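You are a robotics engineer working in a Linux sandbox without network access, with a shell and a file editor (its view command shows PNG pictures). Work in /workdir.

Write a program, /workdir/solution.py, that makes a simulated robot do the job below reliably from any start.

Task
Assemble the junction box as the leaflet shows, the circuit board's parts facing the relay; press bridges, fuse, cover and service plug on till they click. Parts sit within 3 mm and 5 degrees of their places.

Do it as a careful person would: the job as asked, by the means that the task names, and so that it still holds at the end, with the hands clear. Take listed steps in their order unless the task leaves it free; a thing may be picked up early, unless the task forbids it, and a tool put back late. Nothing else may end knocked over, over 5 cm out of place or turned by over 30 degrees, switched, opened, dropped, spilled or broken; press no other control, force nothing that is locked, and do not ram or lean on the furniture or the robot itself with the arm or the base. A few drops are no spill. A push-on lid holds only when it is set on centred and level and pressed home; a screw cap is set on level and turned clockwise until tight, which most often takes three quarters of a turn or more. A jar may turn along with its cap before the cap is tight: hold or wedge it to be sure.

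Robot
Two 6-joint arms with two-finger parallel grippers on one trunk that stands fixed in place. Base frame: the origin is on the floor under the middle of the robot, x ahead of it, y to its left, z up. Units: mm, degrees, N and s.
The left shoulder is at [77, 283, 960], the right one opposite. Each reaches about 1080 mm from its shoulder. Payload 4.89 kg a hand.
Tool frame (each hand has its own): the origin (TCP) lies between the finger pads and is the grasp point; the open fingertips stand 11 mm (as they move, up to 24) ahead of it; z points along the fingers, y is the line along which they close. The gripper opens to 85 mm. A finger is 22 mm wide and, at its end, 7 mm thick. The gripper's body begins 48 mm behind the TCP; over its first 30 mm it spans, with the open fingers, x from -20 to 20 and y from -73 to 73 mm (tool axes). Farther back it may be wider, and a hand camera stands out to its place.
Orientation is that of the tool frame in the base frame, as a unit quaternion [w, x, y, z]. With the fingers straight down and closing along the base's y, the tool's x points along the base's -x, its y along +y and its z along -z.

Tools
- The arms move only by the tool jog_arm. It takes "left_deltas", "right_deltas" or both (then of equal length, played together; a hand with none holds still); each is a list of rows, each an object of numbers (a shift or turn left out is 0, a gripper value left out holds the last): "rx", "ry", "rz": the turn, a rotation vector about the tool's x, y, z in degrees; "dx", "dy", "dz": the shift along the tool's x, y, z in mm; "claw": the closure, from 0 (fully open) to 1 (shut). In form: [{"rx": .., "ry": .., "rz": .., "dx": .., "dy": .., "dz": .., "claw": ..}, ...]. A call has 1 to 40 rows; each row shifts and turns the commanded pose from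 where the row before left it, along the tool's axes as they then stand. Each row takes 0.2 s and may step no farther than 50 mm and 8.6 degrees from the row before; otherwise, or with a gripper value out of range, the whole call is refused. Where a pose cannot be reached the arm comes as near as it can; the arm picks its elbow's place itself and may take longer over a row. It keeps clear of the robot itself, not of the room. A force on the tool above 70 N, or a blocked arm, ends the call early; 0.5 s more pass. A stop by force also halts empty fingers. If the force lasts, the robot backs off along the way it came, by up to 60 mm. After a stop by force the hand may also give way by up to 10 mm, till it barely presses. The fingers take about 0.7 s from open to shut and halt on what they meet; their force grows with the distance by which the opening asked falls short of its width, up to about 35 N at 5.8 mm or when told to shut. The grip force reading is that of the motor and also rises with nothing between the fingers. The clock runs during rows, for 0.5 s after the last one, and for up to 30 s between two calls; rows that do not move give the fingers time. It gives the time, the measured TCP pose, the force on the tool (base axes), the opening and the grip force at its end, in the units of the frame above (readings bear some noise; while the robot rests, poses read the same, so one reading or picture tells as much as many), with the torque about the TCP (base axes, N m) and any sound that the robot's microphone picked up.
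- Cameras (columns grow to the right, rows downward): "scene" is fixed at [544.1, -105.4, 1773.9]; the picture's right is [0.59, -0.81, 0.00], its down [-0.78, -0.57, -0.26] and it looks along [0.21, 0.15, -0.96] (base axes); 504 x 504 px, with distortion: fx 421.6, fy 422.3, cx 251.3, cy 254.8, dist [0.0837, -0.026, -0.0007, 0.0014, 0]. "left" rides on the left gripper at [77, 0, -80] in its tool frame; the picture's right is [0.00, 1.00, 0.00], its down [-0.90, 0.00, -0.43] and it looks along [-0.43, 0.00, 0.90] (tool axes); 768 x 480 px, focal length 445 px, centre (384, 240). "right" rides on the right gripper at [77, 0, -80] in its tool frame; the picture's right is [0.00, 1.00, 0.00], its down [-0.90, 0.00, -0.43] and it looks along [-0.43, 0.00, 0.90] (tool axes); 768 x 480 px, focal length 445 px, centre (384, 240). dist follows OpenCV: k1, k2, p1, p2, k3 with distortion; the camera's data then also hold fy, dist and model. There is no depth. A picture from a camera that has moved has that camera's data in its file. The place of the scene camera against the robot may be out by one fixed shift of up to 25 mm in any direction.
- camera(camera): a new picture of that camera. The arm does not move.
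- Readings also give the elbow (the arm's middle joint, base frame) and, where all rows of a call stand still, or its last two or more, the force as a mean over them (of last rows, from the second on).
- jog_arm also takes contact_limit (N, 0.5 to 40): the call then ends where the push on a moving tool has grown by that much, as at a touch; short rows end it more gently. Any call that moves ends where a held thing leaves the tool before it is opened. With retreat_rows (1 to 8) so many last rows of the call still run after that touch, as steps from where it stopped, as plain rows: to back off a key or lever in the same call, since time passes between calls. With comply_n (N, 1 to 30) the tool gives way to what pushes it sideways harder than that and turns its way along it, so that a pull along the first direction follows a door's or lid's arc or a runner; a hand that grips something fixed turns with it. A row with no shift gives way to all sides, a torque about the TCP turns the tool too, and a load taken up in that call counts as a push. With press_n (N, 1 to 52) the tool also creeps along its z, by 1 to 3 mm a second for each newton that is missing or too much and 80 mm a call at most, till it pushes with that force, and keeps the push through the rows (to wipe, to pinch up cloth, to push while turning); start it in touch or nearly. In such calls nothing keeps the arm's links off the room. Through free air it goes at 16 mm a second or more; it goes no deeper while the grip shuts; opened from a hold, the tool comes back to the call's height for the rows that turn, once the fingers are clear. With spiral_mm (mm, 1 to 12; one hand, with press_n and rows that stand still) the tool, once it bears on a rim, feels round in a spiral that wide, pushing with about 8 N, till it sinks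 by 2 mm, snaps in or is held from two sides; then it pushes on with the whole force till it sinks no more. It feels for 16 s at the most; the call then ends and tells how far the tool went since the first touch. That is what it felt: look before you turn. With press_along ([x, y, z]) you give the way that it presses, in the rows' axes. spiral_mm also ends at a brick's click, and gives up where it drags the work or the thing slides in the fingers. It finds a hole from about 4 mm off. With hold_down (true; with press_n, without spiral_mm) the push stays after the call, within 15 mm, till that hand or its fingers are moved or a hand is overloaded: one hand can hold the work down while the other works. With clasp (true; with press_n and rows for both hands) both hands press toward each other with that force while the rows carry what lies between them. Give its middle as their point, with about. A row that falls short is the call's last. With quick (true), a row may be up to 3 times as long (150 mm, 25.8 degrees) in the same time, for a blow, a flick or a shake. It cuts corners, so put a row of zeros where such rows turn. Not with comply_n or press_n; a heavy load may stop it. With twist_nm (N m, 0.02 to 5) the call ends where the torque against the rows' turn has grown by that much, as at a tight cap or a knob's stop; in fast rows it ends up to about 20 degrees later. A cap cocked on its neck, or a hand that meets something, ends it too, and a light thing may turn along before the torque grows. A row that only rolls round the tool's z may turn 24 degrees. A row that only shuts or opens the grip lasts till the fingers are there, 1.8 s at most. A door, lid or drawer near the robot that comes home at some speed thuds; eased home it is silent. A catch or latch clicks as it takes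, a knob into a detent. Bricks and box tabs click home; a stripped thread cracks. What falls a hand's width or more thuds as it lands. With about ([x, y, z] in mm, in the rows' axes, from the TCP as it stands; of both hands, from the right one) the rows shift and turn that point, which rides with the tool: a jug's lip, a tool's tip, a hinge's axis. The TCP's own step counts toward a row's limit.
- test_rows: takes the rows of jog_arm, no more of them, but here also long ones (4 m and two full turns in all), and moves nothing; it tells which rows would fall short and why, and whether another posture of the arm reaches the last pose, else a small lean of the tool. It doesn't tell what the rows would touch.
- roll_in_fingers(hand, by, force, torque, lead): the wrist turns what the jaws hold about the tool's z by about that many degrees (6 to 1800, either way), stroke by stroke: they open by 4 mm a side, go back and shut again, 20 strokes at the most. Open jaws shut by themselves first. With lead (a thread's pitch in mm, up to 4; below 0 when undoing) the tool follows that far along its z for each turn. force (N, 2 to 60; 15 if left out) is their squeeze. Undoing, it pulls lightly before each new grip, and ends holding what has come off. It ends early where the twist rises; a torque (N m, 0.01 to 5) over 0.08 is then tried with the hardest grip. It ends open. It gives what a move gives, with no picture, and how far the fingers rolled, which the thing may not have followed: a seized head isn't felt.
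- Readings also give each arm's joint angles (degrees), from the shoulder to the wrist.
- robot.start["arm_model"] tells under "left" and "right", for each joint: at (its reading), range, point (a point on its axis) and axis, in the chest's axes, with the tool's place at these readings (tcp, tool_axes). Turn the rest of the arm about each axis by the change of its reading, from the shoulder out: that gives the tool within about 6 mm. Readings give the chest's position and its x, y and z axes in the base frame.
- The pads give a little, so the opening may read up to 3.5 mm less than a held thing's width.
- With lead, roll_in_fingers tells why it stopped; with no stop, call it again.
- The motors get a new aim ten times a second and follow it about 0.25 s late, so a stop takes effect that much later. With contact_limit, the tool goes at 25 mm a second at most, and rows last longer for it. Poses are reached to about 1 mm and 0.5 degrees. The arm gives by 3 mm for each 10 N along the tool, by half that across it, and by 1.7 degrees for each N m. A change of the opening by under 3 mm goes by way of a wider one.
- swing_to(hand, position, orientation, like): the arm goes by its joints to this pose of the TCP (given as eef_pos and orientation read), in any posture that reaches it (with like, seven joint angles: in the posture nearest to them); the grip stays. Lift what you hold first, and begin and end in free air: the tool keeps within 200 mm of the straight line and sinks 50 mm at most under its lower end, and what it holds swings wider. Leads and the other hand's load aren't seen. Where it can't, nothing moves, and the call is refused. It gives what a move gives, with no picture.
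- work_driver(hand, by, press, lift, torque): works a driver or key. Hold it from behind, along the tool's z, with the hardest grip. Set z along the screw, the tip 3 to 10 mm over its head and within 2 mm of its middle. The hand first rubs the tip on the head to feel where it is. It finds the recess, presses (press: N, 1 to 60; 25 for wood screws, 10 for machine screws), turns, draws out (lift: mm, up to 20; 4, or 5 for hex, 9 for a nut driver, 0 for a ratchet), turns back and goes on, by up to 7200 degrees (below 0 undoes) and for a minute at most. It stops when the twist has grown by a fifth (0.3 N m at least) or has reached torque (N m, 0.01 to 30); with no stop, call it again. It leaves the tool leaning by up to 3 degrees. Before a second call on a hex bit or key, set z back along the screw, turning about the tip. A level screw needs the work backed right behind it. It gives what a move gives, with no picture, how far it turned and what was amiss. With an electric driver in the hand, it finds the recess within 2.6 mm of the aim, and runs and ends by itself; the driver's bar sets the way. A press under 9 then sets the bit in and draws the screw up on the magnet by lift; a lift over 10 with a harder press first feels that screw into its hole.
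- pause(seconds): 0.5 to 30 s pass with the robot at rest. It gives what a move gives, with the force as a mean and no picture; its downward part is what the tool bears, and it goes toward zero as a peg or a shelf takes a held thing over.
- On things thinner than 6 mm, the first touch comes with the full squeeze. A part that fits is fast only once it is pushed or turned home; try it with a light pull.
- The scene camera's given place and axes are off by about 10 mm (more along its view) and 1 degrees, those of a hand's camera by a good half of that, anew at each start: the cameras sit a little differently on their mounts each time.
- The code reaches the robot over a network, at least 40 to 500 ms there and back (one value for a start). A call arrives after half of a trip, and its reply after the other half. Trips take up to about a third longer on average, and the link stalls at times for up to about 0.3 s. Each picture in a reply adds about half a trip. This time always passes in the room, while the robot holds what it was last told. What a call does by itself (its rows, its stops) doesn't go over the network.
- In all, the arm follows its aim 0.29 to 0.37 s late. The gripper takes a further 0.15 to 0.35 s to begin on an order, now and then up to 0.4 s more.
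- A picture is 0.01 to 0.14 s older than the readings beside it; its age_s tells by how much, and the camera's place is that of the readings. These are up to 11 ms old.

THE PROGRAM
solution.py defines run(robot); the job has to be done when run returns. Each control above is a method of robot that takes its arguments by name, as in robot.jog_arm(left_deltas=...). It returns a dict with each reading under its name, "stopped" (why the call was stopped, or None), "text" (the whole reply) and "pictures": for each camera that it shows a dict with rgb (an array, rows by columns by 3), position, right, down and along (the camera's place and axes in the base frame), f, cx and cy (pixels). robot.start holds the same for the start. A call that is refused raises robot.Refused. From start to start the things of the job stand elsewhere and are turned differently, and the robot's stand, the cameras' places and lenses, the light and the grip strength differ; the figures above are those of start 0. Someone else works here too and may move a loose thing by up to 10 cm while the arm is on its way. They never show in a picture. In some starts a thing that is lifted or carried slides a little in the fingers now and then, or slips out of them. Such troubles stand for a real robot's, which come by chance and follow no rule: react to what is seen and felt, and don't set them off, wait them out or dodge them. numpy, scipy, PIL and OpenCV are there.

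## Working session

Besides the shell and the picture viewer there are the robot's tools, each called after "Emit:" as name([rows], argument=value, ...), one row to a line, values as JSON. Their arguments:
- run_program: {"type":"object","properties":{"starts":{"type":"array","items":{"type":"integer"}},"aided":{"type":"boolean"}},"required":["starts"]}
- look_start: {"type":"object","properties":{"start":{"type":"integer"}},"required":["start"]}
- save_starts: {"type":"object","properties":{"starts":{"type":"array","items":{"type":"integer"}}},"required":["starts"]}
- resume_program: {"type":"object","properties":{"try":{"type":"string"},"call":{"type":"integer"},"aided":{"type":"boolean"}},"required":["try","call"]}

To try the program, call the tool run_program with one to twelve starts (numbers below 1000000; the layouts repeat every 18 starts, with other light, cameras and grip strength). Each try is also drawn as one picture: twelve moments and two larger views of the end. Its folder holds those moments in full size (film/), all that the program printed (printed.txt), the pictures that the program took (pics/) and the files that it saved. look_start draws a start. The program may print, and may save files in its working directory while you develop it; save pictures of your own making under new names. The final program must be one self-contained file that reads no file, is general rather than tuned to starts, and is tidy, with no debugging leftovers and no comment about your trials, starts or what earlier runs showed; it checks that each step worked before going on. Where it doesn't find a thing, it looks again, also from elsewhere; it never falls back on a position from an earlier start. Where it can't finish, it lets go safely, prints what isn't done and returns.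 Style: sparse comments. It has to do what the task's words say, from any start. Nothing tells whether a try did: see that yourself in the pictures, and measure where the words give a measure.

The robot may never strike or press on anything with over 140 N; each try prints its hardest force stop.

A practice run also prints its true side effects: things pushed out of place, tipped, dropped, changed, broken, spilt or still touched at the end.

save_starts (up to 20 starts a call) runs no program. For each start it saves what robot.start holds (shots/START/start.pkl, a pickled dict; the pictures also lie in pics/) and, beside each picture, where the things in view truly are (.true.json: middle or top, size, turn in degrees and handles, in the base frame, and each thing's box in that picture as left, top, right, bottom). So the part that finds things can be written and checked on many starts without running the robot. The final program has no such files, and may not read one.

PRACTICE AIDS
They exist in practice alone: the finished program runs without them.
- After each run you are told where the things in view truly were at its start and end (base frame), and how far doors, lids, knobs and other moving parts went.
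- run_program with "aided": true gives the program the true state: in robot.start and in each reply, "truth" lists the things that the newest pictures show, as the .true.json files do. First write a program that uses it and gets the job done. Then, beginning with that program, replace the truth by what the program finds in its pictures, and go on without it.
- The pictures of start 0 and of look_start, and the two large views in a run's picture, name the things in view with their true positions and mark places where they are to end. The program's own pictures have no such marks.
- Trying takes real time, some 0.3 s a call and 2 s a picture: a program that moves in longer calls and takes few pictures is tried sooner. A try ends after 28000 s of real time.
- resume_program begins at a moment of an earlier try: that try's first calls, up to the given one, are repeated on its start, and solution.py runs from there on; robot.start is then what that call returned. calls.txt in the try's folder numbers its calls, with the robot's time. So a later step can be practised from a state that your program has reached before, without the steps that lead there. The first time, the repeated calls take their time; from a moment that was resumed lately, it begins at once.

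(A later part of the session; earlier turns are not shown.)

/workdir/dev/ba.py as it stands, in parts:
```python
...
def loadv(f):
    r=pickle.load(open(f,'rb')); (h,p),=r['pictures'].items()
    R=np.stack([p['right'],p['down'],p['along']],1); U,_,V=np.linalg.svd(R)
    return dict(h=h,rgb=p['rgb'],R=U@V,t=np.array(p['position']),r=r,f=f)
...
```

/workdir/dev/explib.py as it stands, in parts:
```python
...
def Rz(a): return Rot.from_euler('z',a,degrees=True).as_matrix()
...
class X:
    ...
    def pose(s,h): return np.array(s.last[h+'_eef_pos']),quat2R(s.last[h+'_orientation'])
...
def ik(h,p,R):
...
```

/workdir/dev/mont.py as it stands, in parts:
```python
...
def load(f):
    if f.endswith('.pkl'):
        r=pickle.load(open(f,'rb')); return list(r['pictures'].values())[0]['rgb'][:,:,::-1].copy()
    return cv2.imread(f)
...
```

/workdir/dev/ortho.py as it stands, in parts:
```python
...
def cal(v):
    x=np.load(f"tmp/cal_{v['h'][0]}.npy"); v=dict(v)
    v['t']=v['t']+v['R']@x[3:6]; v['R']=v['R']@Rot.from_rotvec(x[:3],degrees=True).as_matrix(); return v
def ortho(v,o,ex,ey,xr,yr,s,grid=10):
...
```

View /workdir/tmp/a.png

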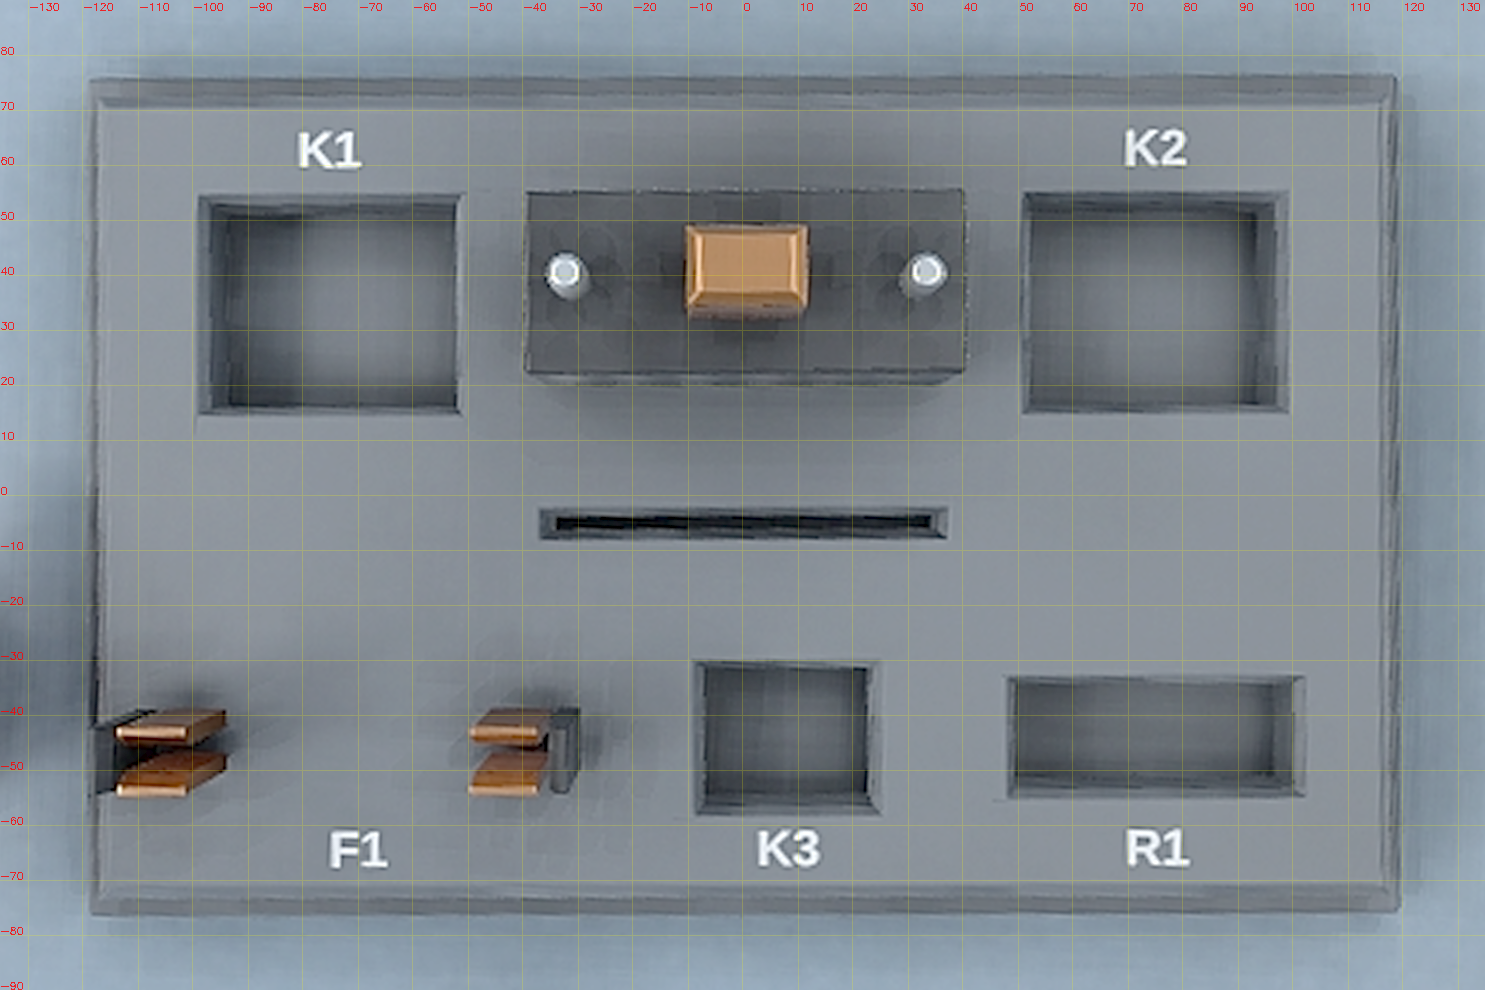

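```bash
cd /workdir
cat > dev/geo.py <<'EOF'
import sys; sys.path.insert(0,'dev')
from ortho import *
CORN=np.array([[i,j,k] for i in(0,1) for j in(0,1) for k in(0,1)],float)
def box(cx,cy,lx,ly,z0,z1,r=0): return np.array([cx-lx/2,cy-ly/2,z0,cx+lx/2,cy+ly/2,z1,r],float)
def proj(v,P):
    c=(P-v['t'])@v['R']; return c[:,:2]/c[:,2:]*445+[383.5,239.5],c[:,2]
def samples(boxes,v,R,t,step=4):
    eye=R.T@(v['t']-t); out=[]
    for k,b in enumerate(boxes):
        C=b[:3]+b[6]+CORN*(b[3:6]-b[:3]-2*b[6]); uv,_=proj(v,C@R.T+t)
        hull=cv2.convexHull(uv.astype('f4'),returnPoints=False)[:,0]
        for i,j in zip(hull,np.roll(hull,-1)):
            d=uv[j]-uv[i]; L=np.hypot(*d); n=int((L-4)/step)
            if n<1: continue
            s=(2+(np.arange(n)+.5)*(L-4)/n)/L; nrm=np.array([d[1],-d[0]])/L
            if nrm@(uv[i]-uv.mean(0))<0: nrm=-nrm
            for a in s: out.append((k,*(CORN[i]+a*(CORN[j]-CORN[i])),*nrm))
    S=np.array(out); K=S[:,0].astype(int); B=np.array(boxes)
    P=B[K,:3]+B[K,6:]+S[:,1:4]*(B[K,3:6]-B[K,:3]-2*B[K,6:]); d=eye-P; d/=np.linalg.norm(d,axis=1,keepdims=True)
    ok=np.ones(len(S),bool)
    for k,b in enumerate(boxes):
        a=(b[:3]+.05-P)/d; c=(b[3:6]-.05-P)/d; t0=np.minimum(a,c).max(1); t1=np.maximum(a,c).min(1)
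        ok&=~((t1>np.maximum(t0,0.3+2*B[K,6]))&(K!=k))
    return K[ok],S[ok,1:4],S[ok,4:]
def where(boxes,K,U,N,v,R,t):
    B=np.array(boxes); P=B[K,:3]+B[K,6:]+U*(B[K,3:6]-B[K,:3]-2*B[K,6:]); uv,z=proj(v,P@R.T+t)
    return uv+N*(B[K,6]*445/z)[:,None]
def seek(v,uv,N,rng):
    s=np.arange(-rng-1,rng+1.01,0.5); T=np.c_[-N[:,1],N[:,0]]; im=v.setdefault('fl',v['rgb'].astype('f4')); pr=0
    for a in(-1.5,0,1.5):
        q=(uv+a*T)[:,None]+s[None,:,None]*N[:,None]; pr=pr+cv2.remap(im,q.astype('f4'),None,cv2.INTER_LINEAR)/3
    g=np.linalg.norm(pr[:,2:]-pr[:,:-2],axis=2); s=s[1:-1]
    pk=(g[:,1:-1]>=g[:,:-2])&(g[:,1:-1]>g[:,2:]); sc=g[:,1:-1]*pk*np.exp(-.5*(s[1:-1]/rng)**2); i=sc.argmax(1)+1; r=np.arange(len(i))
    a,b,c=g[r,i-1],g[r,i],g[r,i+1]; off=s[i]+0.25*(a-c)/np.minimum(a-2*b+c,-1e-6)
    return uv+off[:,None]*N,(sc.max(1)>8)&(uv[:,0]>5)&(uv[:,0]<762)&(uv[:,1]>5)&(uv[:,1]<474)&~((uv[:,1]>310)&(abs(uv[:,0]-384)>150))
def fit(name,views,model,p0,pose,fixed=(),rngs=(7,5,4,3,2,2,2),skip=()):
    keys=[k for k in p0 if k not in fixed]; x=np.r_[pose[:3],0,0,[p0[k] for k in keys]]; x0=x.copy()
    def un(x):
        p=dict(p0); p.update(zip(keys,x[5:])); return model(type('P',(),p)),Rz(x[2])@Rot.from_euler('x',x[4] if len(pose)>3 else 0,degrees=True).as_matrix(),np.array([x[0],x[1],740+(pose[3] if len(pose)>3 else 0)])
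    for rng in rngs:
        B,R,t=un(x); obs=[]
        for v in views:
            K,U,N=samples(B,v,R,t); q,ok=seek(v,where(B,K,U,N,v,R,t),N,rng); ok&=~np.isin(K,skip); obs.append((v,K[ok],U[ok],N[ok],q[ok]))
        def res(x):
            B,R,t=un(x); return np.concatenate([((where(B,K,U,N,v,R,t)-q)*N).sum(1) for v,K,U,N,q in obs]+[(x-x0)*0.05])
        x=least_squares(res,x,loss='cauchy',f_scale=rng/4,max_nfev=8).x
    e=res(x); print(name,'pose',x[:5].round(2),dict(zip(keys,x[5:].round(1).tolist())),'med',np.median(abs(e)).round(2),len(e))
    B,R,t=un(x); ims=[]
    for v in views:
        K,U,N=samples(B,v,R,t,2); uv=where(B,K,U,N,v,R,t); im=cv2.resize((255*(v['rgb'][:,:,::-1]/255)**.7).astype('u1'),None,fx=2,fy=2,interpolation=cv2.INTER_CUBIC)
        for a in uv: cv2.circle(im,tuple(np.round(a*2+.5).astype(int).tolist()),0,(0,0,255),-1)
        ims.append(im)
    return ims
def V(n): return [cal(loadv(f)) for f in sorted(glob.glob(D+n+'_[lr]*.pkl'))]
def crop(im,w,h): return im[480-h//2:480+h//2,768-w//2:768+w//2][::-1,::-1]
if __name__=='__main__':
    out=[]
    def go(*a,**k):
        ims=fit(*a,**k); out.append(np.hstack([crop(ims[i],370,300) for i in (1,-1)]))
    go('contactor',V('contactor'),lambda p:[box(0,0,p.L,p.W,0,p.H,.6)]+[box(s*p.sx,0,p.sd,p.sd,p.H,p.T,p.sd*.49) for s in(1,-1)]+[box(0,s*(p.W/2+.1),p.ll,.1,p.l0,p.l1) for s in(1,-1)],dict(L=44,W=36,H=42,sx=13,sd=6,T=53,ll=37,l0=18,l1=38),[753,-360,-3])
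    go('relay',V('relay'),lambda p:[box(0,0,p.L,p.W,0,p.H,.6)],dict(L=30,W=24,H=34),[646,-87,113])
    go('resistor',V('resistor'),lambda p:[box(0,0,p.L,p.W,0,p.H,.6),box(0,0,p.l,p.w,p.H,p.T)],dict(L=50,W=18,H=25,l=49,w=15,T=28),[597,-256,9])
    go('fuse',V('fuse'),lambda p:[box(0,0,p.L,p.W,0,p.H,.6),box(0,0,p.l,p.w,p.z0,p.z1)],dict(L=40,W=22,H=30,l=72,w=4,z0=9,z1=21),[709,-196,57])
    go('bridge',V('bridge'),lambda p:[box(0,0,p.L,p.W,0,p.H,.3),box(0,0,p.l,p.w,p.H,p.T,1.2)],dict(L=51,W=16,H=11,l=50,w=15,T=19),[631,-146,-38])
    go('plug',V('plug'),lambda p:[box(0,0,p.L,p.W,0,p.H,.3),box(0,0,p.l,p.w,p.H,p.T,.6),box(0,0,p.hl,p.hw,p.T,p.TT,1.5)],dict(L=30,W=26,H=29,l=48,w=38,T=32,hl=40,hw=14,TT=50),[501,12,89])
    cv2.imwrite('tmp/a.png',np.vstack([np.hstack(out[i:i+2]) for i in (0,2,4)]))
EOF
time python3 dev/geo.py
```

```text
contactor pose [ 752.6  -360.28   -2.75    0.     -0.  ] {'L': 43.8, 'W': 35.9, 'H': 41.5, 'sx': 12.1, 'sd': 6.0, 'T': 53.0, 'll': 36.2, 'l0': 18.9, 'l1': 37.2} med 0.35 1329
relay pose [644.74 -87.52 112.58  -0.     0.  ] {'L': 29.6, 'W': 23.9, 'H': 34.2} med 0.35 638
resistor pose [ 595.91 -255.82    8.55   -0.      0.  ] {'L': 50.0, 'W': 17.8, 'H': 24.5, 'l': 49.1, 'w': 13.2, 'T': 26.4} med 0.56 1237
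fuse pose [ 708.4  -195.2    56.92    0.     -0.  ] {'L': 38.6, 'W': 21.4, 'H': 30.0, 'l': 72.4, 'w': 4.2, 'z0': 9.8, 'z1': 21.1} med 0.3 669
bridge pose [ 630.74 -146.49  -37.63   -0.      0.  ] {'L': 51.0, 'W': 15.5, 'H': 11.0, 'l': 50.8, 'w': 15.8, 'T': 19.5} med 0.3 777
plug pose [500.47  12.03  89.48  -0.     0.  ] {'L': 31.2, 'W': 25.5, 'H': 28.5, 'l': 47.7, 'w': 37.9, 'T': 32.4, 'hl': 39.7, 'hw': 13.9, 'TT': 50.2} med 0.28 1154
real	0m7.030s
user	0m7.918s
sys	0m0.739s
```

View /workdir/tmp/a.png

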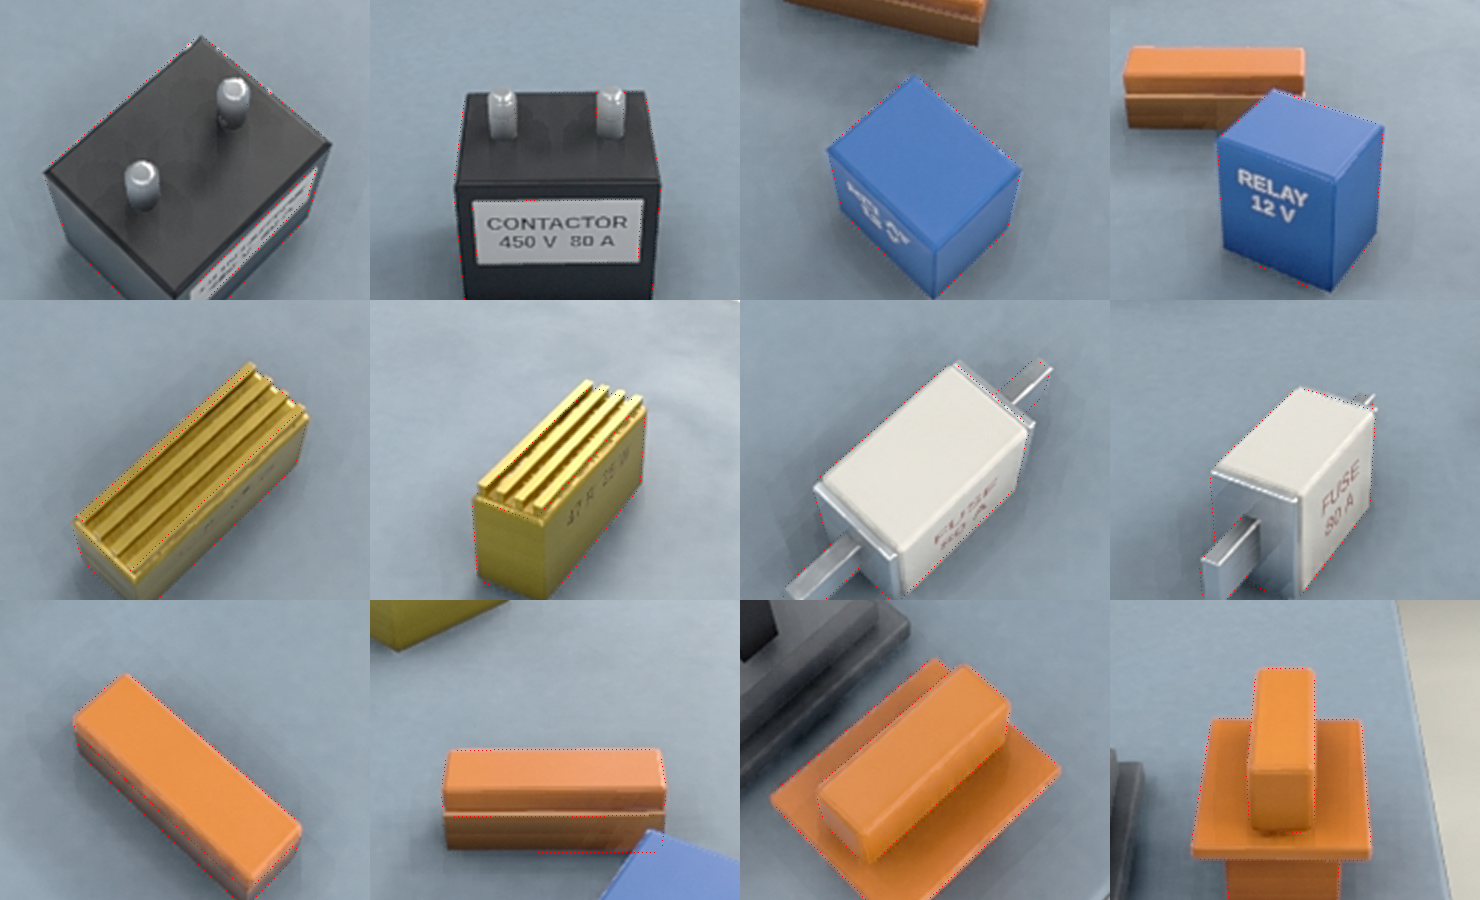

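```bash
cd /workdir; cat > dev/geo2.py <<'EOF'
import sys; sys.path.insert(0,'dev')
from geo import *
out=[]
def go(*a,sel=(1,-1),**k):
    ims=fit(*a,**k); out.append(np.hstack([crop(ims[i],750,480) for i in sel]))
fit('resistor',V('resistor'),lambda p:[box(0,0,p.L,p.W,0,p.H,.6),box(0,0,p.l,p.w,p.H,p.T)],dict(L=50,W=18,H=25,l=49,w=15.5,T=28),[596,-255.8,8.5],rngs=(2,2,2),fixed=('T',))
vb=[v for v in V('base')+V('tower')+V('clips') if v['h']=='left']
go('base',vb,lambda p:[box(0,0,p.L,p.W,0,p.H,.6),box(0,p.ty,p.l,p.w,20,p.T,.5),box(0,p.ty,p.pl,p.pw,p.T,p.pT,1.5)]+[box(s*p.sx,p.ty,6,6,p.T,p.sT,2.9) for s in(1,-1)]+[box(p.fx+s*p.cx,p.fy,p.cl,p.cw,20,p.cT) for s in(1,-1)]+[box(p.fx+s*p.ex,p.fy,p.el,p.ew,20,p.eT) for s in(1,-1)],
   dict(L=250,W=160,H=8,ty=35,l=72,w=30,T=50,pl=19,pw=13.5,pT=70,sx=28,sT=61,fx=-70,fy=-44,cx=29.5,cl=12,cw=11,cT=46,ex=38,el=3,ew=11,eT=46),[662.7,59,2.1],sel=(20,30),rngs=(5,4,3,2,2))
go('cover',V('cover'),lambda p:[box(0,s*(p.W-p.w)/2,p.L,p.w,p.H-p.h,p.H) for s in(1,-1)]+[box(s*(p.L-p.w)/2,0,p.w,p.W,p.H-p.h,p.H) for s in(1,-1)]+[box(p.hx,p.hy,p.hl,p.hw,p.H,p.T,1.5),box(p.lx,p.ly,p.ll,p.lw,p.H,p.H+.1)],
   dict(L=245,W=155,w=3,h=3,H=69,hx=0,hy=-8,hl=56,hw=12,T=87,lx=80,ly=-15,ll=50,lw=30),[628,336,-87],sel=(3,9),rngs=(9,7,5,4,3,2,2))
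go('holder',V('board'),lambda p:[box(0,0,p.L,p.W,0,p.H,.6)],dict(L=90,W=36,H=16),[894,240,-88])
go('board',V('board'),lambda p:[box(0,0,p.L,p.W,0,p.H),box(p.cx,-p.W/2-p.cw/2,p.cl,p.cw,p.c0,p.c1,.4),box(p.ix,-p.W/2-.8,p.il,1.6,p.i0,p.i1,.2),box(0,0,90,36,-4,12)],dict(L=70,W=1.6,H=55,cx=-16,cw=6,cl=24,c0=21,c1=31,ix=15,il=16,i0=19,i1=35),[893,240,-88,4],skip=(3,),rngs=(9,7,5,4,3,2,2))
cv2.imwrite('tmp/a.png',np.vstack([out[0],out[1],out[3]]))
EOF
time python3 dev/geo2.py
```

```text
resistor pose [ 595.91 -255.77    8.49    0.     -0.  ] {'L': 50.0, 'W': 17.6, 'H': 25.3, 'l': 48.5, 'w': 15.4} med 0.41 1122
base pose [663.53  58.84   2.18  -0.     0.  ] {'L': 248.6, 'W': 159.6, 'H': 8.0, 'ty': 35.0, 'l': 71.8, 'w': 29.8, 'T': 49.4, 'pl': 18.3, 'pw': 12.5, 'pT': 68.8, 'sx': 28.1, 'sT': -155.2, 'fx': -70.3, 'fy': -44.0, 'cx': 29.6, 'cl': 10.9, 'cw': 11.3, 'cT': 41.5, 'ex': 37.7, 'el': 5.1, 'ew': 11.0, 'eT': 41.5} med 0.42 13339
cover pose [627.45 335.55 -86.72  -0.     0.  ] {'L': 246.0, 'W': 155.9, 'w': 0.0, 'h': 0.1, 'H': 69.0, 'hx': -0.1, 'hy': -12.0, 'hl': 59.6, 'hw': 11.6, 'T': 86.8, 'lx': 82.0, 'ly': -12.0, 'll': 50.1, 'lw': 30.1} med 0.2 9118
holder pose [893.44 240.35 -87.53  -0.     0.  ] {'L': 90.2, 'W': 35.7, 'H': 15.9} med 0.18 436
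board pose [893.56 240.52 -87.6    0.     3.41] {'L': 69.5, 'W': 1.6, 'H': 54.7, 'cx': -15.9, 'cw': 6.1, 'cl': 22.0, 'c0': 20.2, 'c1': 30.9, 'ix': 14.1, 'il': 15.9, 'i0': 21.0, 'i1': 35.9} med 0.11 408
real	0m16.747s
user	0m20.460s
sys	0m1.092s
```

View /workdir/tmp/a.png

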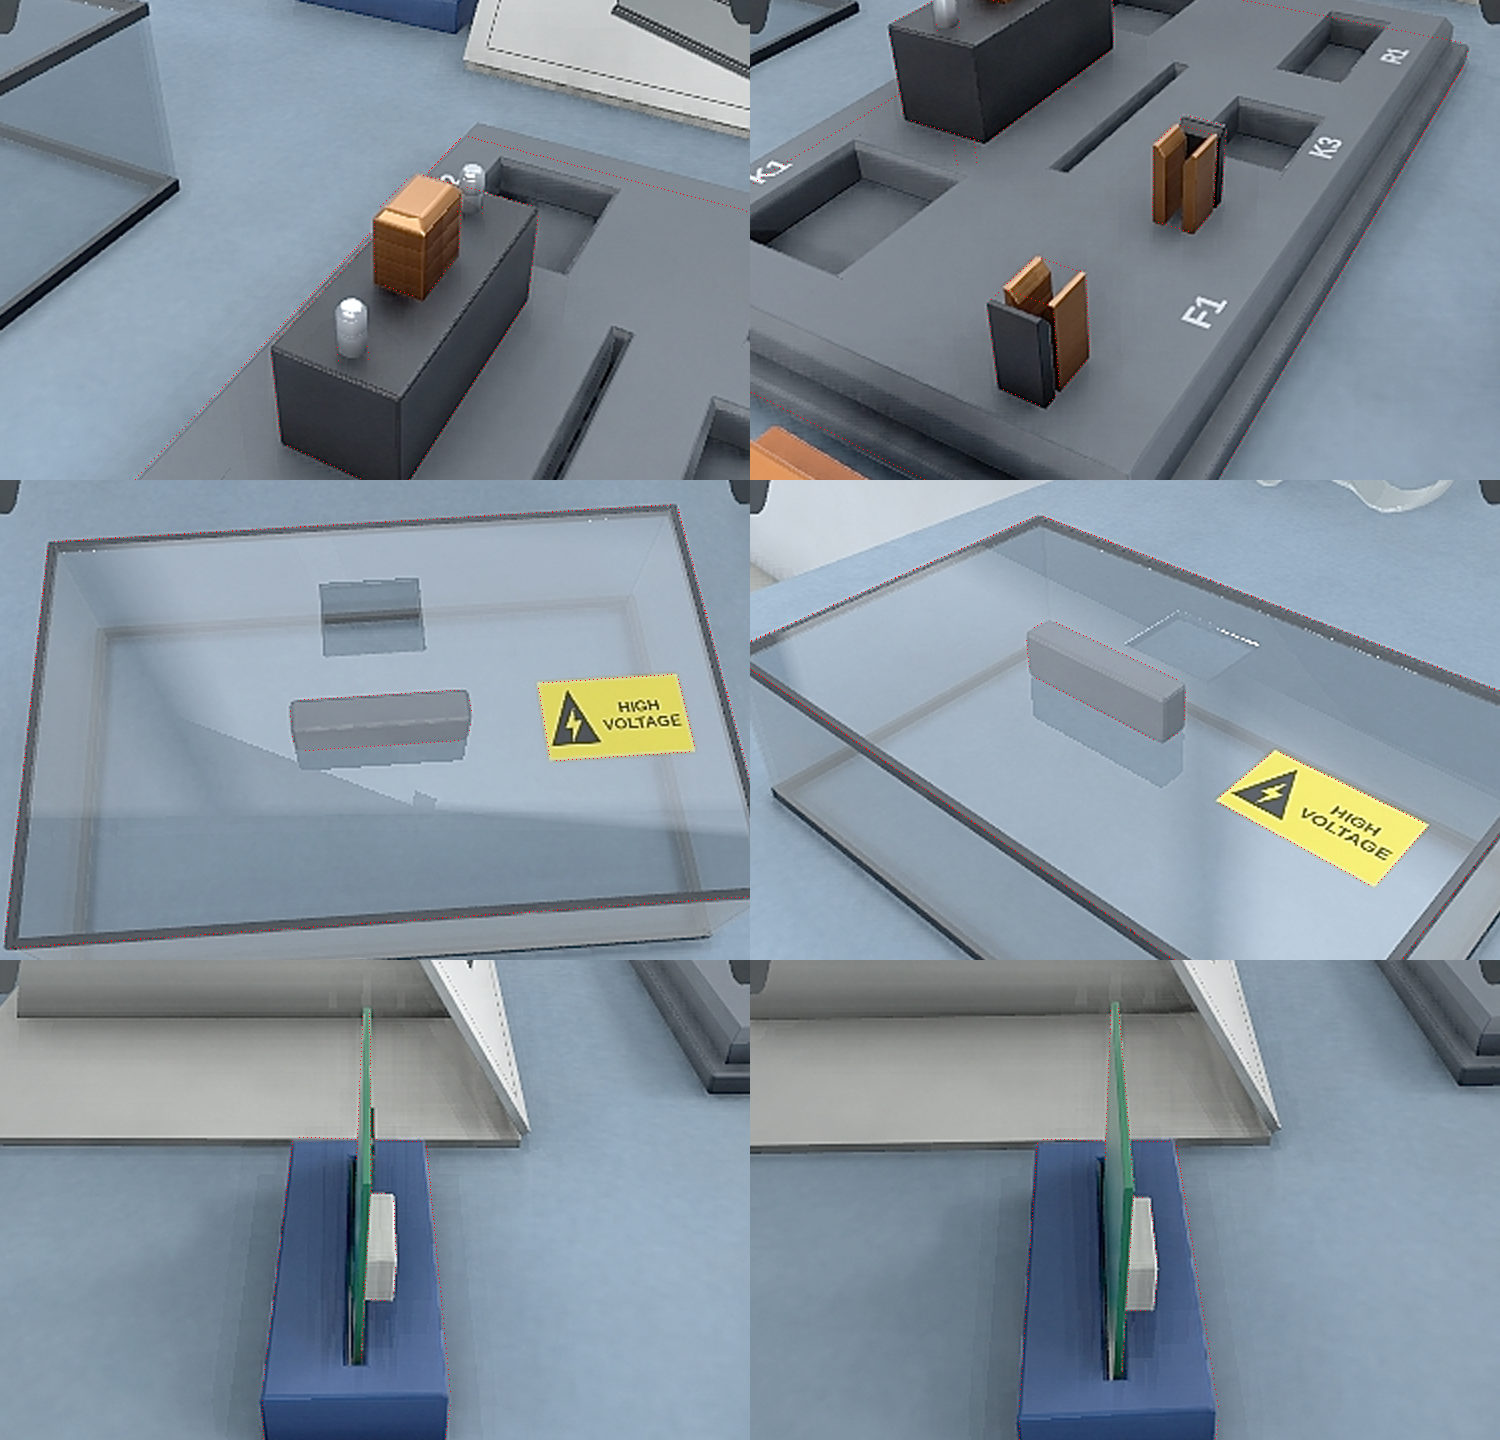

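Emit:
save_starts(starts=[18,19,20,21,22,23,24,25,26,27,28,29,30,31,32,33,34,35,36,37])

```text
shots/18: start.pkl, pics/000_scene.true.json, pics/000_right.true.json, pics/000_left.true.json
shots/19: start.pkl, pics/000_scene.true.json, pics/000_right.true.json, pics/000_left.true.json
shots/20: start.pkl, pics/000_scene.true.json, pics/000_right.true.json, pics/000_left.true.json
shots/21: start.pkl, pics/000_scene.true.json, pics/000_right.true.json, pics/000_left.true.json
shots/22: start.pkl, pics/000_scene.true.json, pics/000_right.true.json, pics/000_left.true.json
shots/23: start.pkl, pics/000_scene.true.json, pics/000_right.true.json, pics/000_left.true.json
shots/24: start.pkl, pics/000_scene.true.json, pics/000_right.true.json, pics/000_left.true.json
shots/25: start.pkl, pics/000_scene.true.json, pics/000_right.true.json, pics/000_left.true.json
shots/26: start.pkl, pics/000_scene.true.json, pics/000_right.true.json, pics/000_left.true.json
shots/27: start.pkl, pics/000_scene.true.json, pics/000_right.true.json, pics/000_left.true.json
shots/28: start.pkl, pics/000_scene.true.json, pics/000_right.true.json, pics/000_left.true.json
shots/29: start.pkl, pics/000_scene.true.json, pics/000_right.true.json, pics/000_left.true.json
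shots/30: start.pkl, pics/000_scene.true.json, pics/000_right.true.json, pics/000_left.true.json
shots/31: start.pkl, pics/000_scene.true.json, pics/000_right.true.json, pics/000_left.true.json
shots/32: start.pkl, pics/000_scene.true.json, pics/000_right.true.json, pics/000_left.true.json
shots/33: start.pkl, pics/000_scene.true.json, pics/000_right.true.json, pics/000_left.true.json
shots/34: start.pkl, pics/000_scene.true.json, pics/000_right.true.json, pics/000_left.true.json
shots/35: start.pkl, pics/000_scene.true.json, pics/000_right.true.json, pics/000_left.true.json
shots/36: start.pkl, pics/000_scene.true.json, pics/000_right.true.json, pics/000_left.true.json
shots/37: start.pkl, pics/000_scene.true.json, pics/000_right.true.json, pics/000_left.true.json
```

```bash
cd /workdir
cat > dev/col.py <<'EOF'
import pickle,json,numpy as np,cv2,glob,collections
S=collections.defaultdict(list)
for d in sorted(glob.glob('shots/*'),key=lambda s:int(s[6:])):
    s=pickle.load(open(d+'/start.pkl','rb'))
    for c,p in s['pictures'].items():
        im=p['rgb'].astype('f4')+4; L=np.log(im); a=L[...,0]-L[...,1]; b=L[...,2]-L[...,1]; l=L.mean(2)
        m=(b-a>0.22)&(b-a<0.7)&(im[...,1]>70)
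        if m.mean()<0.05: continue
        t=np.median(np.stack([a[m],b[m],l[m]],1),0); S['table_'+c[0].replace('r','l')].append(t)
        for th in json.load(open(f'{d}/pics/000_{c}.true.json'))['things']:
            x0,y0,x1,y1=th['box']
            if min(x0,y0)<2 or x1>im.shape[1]-2 or y1>im.shape[0]-2: continue
            cx,cy,w,h=(x0+x1)//2,(y0+y1)//2,max(1,(x1-x0)//8),max(1,(y1-y0)//8)
            if 'base' in th['name']: w*=2;h*=2
            sl=np.s_[cy-h:cy+h+1,cx-w:cx+w+1]
            S[th['name']+'_'+c[0].replace('r','l')].append(np.array([np.median(a[sl]),np.median(b[sl]),np.median(l[sl])])-t)
for k in sorted(S):
    v=np.array(S[k]); print(f'{k:24s}',len(v),*[np.percentile(v[:,i],[3,15,50,85,97]).round(2) for i in range(3)])
for i in (0,1):
    A=json.load(open(f'shots/{i}/pics/000_scene.true.json'))['things'];B=json.load(open(f'shots/{i+18}/pics/000_scene.true.json'))['things']
    print([(a['centre'],b['centre']) for a,b in zip(A[:2],B[:2])])
    print([pickle.load(open(f'shots/{j}/start.pkl','rb'))['pictures']['scene']['position'] for j in (i,i+18,i+36)])
EOF
python3 dev/col.py
```

```text
Traceback (most recent call last):
  File "/workdir/dev/col.py", line 11, in <module>
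    x0,y0,x1,y1=th['box']
                ~~^^^^^^^
KeyError: 'box'
```

```bash
cd /workdir; sed -i "s/            x0,y0,x1,y1=th\['box'\]/            if 'box' not in th: continue\n            x0,y0,x1,y1=th['box']/" dev/col.py; python3 dev/col.py
```

```text
black contactor_l        81 [0.04 0.1  0.11 0.13 0.14] [-0.1  -0.08 -0.06 -0.03 -0.01] [-1.3  -0.99 -0.83 -0.56 -0.26]
black contactor_s        72 [0.07 0.09 0.11 0.13 0.15] [-0.1  -0.08 -0.05 -0.03  0.  ] [-1.18 -1.07 -0.92 -0.74 -0.48]
blue relay_l             40 [-0.53 -0.44 -0.34 -0.17 -0.09] [0.27 0.34 0.41 0.44 0.49] [-0.65 -0.41 -0.21 -0.13 -0.08]
blue relay_s             36 [-0.44 -0.39 -0.36 -0.32 -0.24] [0.37 0.4  0.42 0.44 0.46] [-0.31 -0.27 -0.18 -0.09 -0.02]
board holder_l           23 [-0.4  -0.32 -0.26 -0.09  0.06] [-0.02  0.22  0.35  0.4   0.42] [-1.25 -1.21 -1.04 -0.82 -0.68]
board holder_s           22 [-0.53 -0.43 -0.33 -0.26 -0.13] [-0.08  0.12  0.2   0.29  0.33] [-1.37 -1.28 -1.09 -0.76 -0.5 ]
clear cover_l            19 [0.01 0.02 0.06 0.09 0.13] [-0.12 -0.07 -0.03 -0.01 -0.  ] [-0.47 -0.21 -0.14  0.04  0.39]
clear cover_s            34 [-0.1  -0.    0.02  0.1   0.15] [-0.13 -0.07 -0.03 -0.    0.01] [-0.61 -0.36 -0.12  0.06  0.47]
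copper bridge_l          75 [0.58 0.64 0.73 0.76 0.79] [-1.07 -0.95 -0.82 -0.64 -0.5 ] [-0.71 -0.35 -0.19 -0.09 -0.02]
copper bridge_s          72 [0.61 0.71 0.75 0.78 0.79] [-1.02 -0.95 -0.86 -0.76 -0.67] [-0.34 -0.25 -0.17 -0.11  0.03]
gold resistor_l          34 [0.25 0.3  0.34 0.37 0.39] [-1.3  -1.2  -1.03 -0.89 -0.7 ] [-0.78 -0.73 -0.41 -0.25  0.14]
gold resistor_s          36 [0.33 0.34 0.36 0.39 0.4 ] [-1.33 -1.24 -1.08 -0.96 -0.94] [-0.9  -0.63 -0.45 -0.17 -0.05]
green circuit board_l    28 [-1.35 -1.24 -1.09 -0.98 -0.13] [-0.53 -0.51 -0.47 -0.39 -0.21] [-1.32 -1.23 -1.08 -0.94 -0.76]
green circuit board_s    36 [-1.09 -1.01 -0.8  -0.46 -0.28] [-0.4  -0.36 -0.28 -0.23 -0.12] [-1.38 -1.19 -0.96 -0.77 -0.66]
junction box base_l      32 [0.09 0.09 0.1  0.1  0.11] [-0.08 -0.06 -0.05 -0.04 -0.03] [-0.8  -0.46 -0.33 -0.26 -0.23]
junction box base_s      36 [0.09 0.1  0.1  0.1  0.12] [-0.07 -0.06 -0.05 -0.04 -0.03] [-0.49 -0.39 -0.33 -0.27 -0.23]
leaflet_s                1 [0.16 0.16 0.16 0.16 0.16] [-0.14 -0.14 -0.14 -0.14 -0.14] [0.27 0.27 0.27 0.27 0.27]
orange service plug_l    29 [0.6  0.66 0.74 0.87 0.89] [-1.53 -1.3  -0.86 -0.81 -0.67] [-0.78 -0.73 -0.15 -0.08 -0.06]
orange service plug_s    36 [0.64 0.68 0.74 0.8  0.87] [-1.27 -0.96 -0.85 -0.74 -0.7 ] [-0.84 -0.33 -0.07 -0.    0.06]
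table_l                  75 [-0.23 -0.21 -0.19 -0.16 -0.14] [0.1  0.13 0.16 0.18 0.21] [4.69 4.84 4.99 5.13 5.19]
table_s                  36 [-0.23 -0.21 -0.18 -0.16 -0.15] [0.1  0.13 0.15 0.19 0.2 ] [4.72 4.82 4.92 5.02 5.1 ]
white fuse_l             42 [0.11 0.14 0.16 0.17 0.19] [-0.18 -0.16 -0.15 -0.12 -0.09] [-0.03  0.07  0.42  0.5   0.56]
white fuse_s             36 [0.15 0.16 0.17 0.18 0.19] [-0.18 -0.17 -0.16 -0.15 -0.12] [0.36 0.43 0.49 0.56 0.67]
[([845.0, 146.0, 775.0], [845.0, 146.0, 775.0]), ([951.0, -40.0, 766.0], [951.0, -40.0, 766.0])]
[array([ 544.1, -105.4, 1773.9]), array([ 616.1,  470.6, 1763.5]), array([ 537.3,  276.2, 1799.8])]
[([786.0, 34.0, 775.0], [786.0, 34.0, 775.0]), ([725.0, -294.0, 766.0], [725.0, -294.0, 766.0])]
[array([ 514.1, -103.4, 1736.4]), array([ 393.9,   49. , 1678.4]), array([ 536.9,   26.5, 1747.7])]
```

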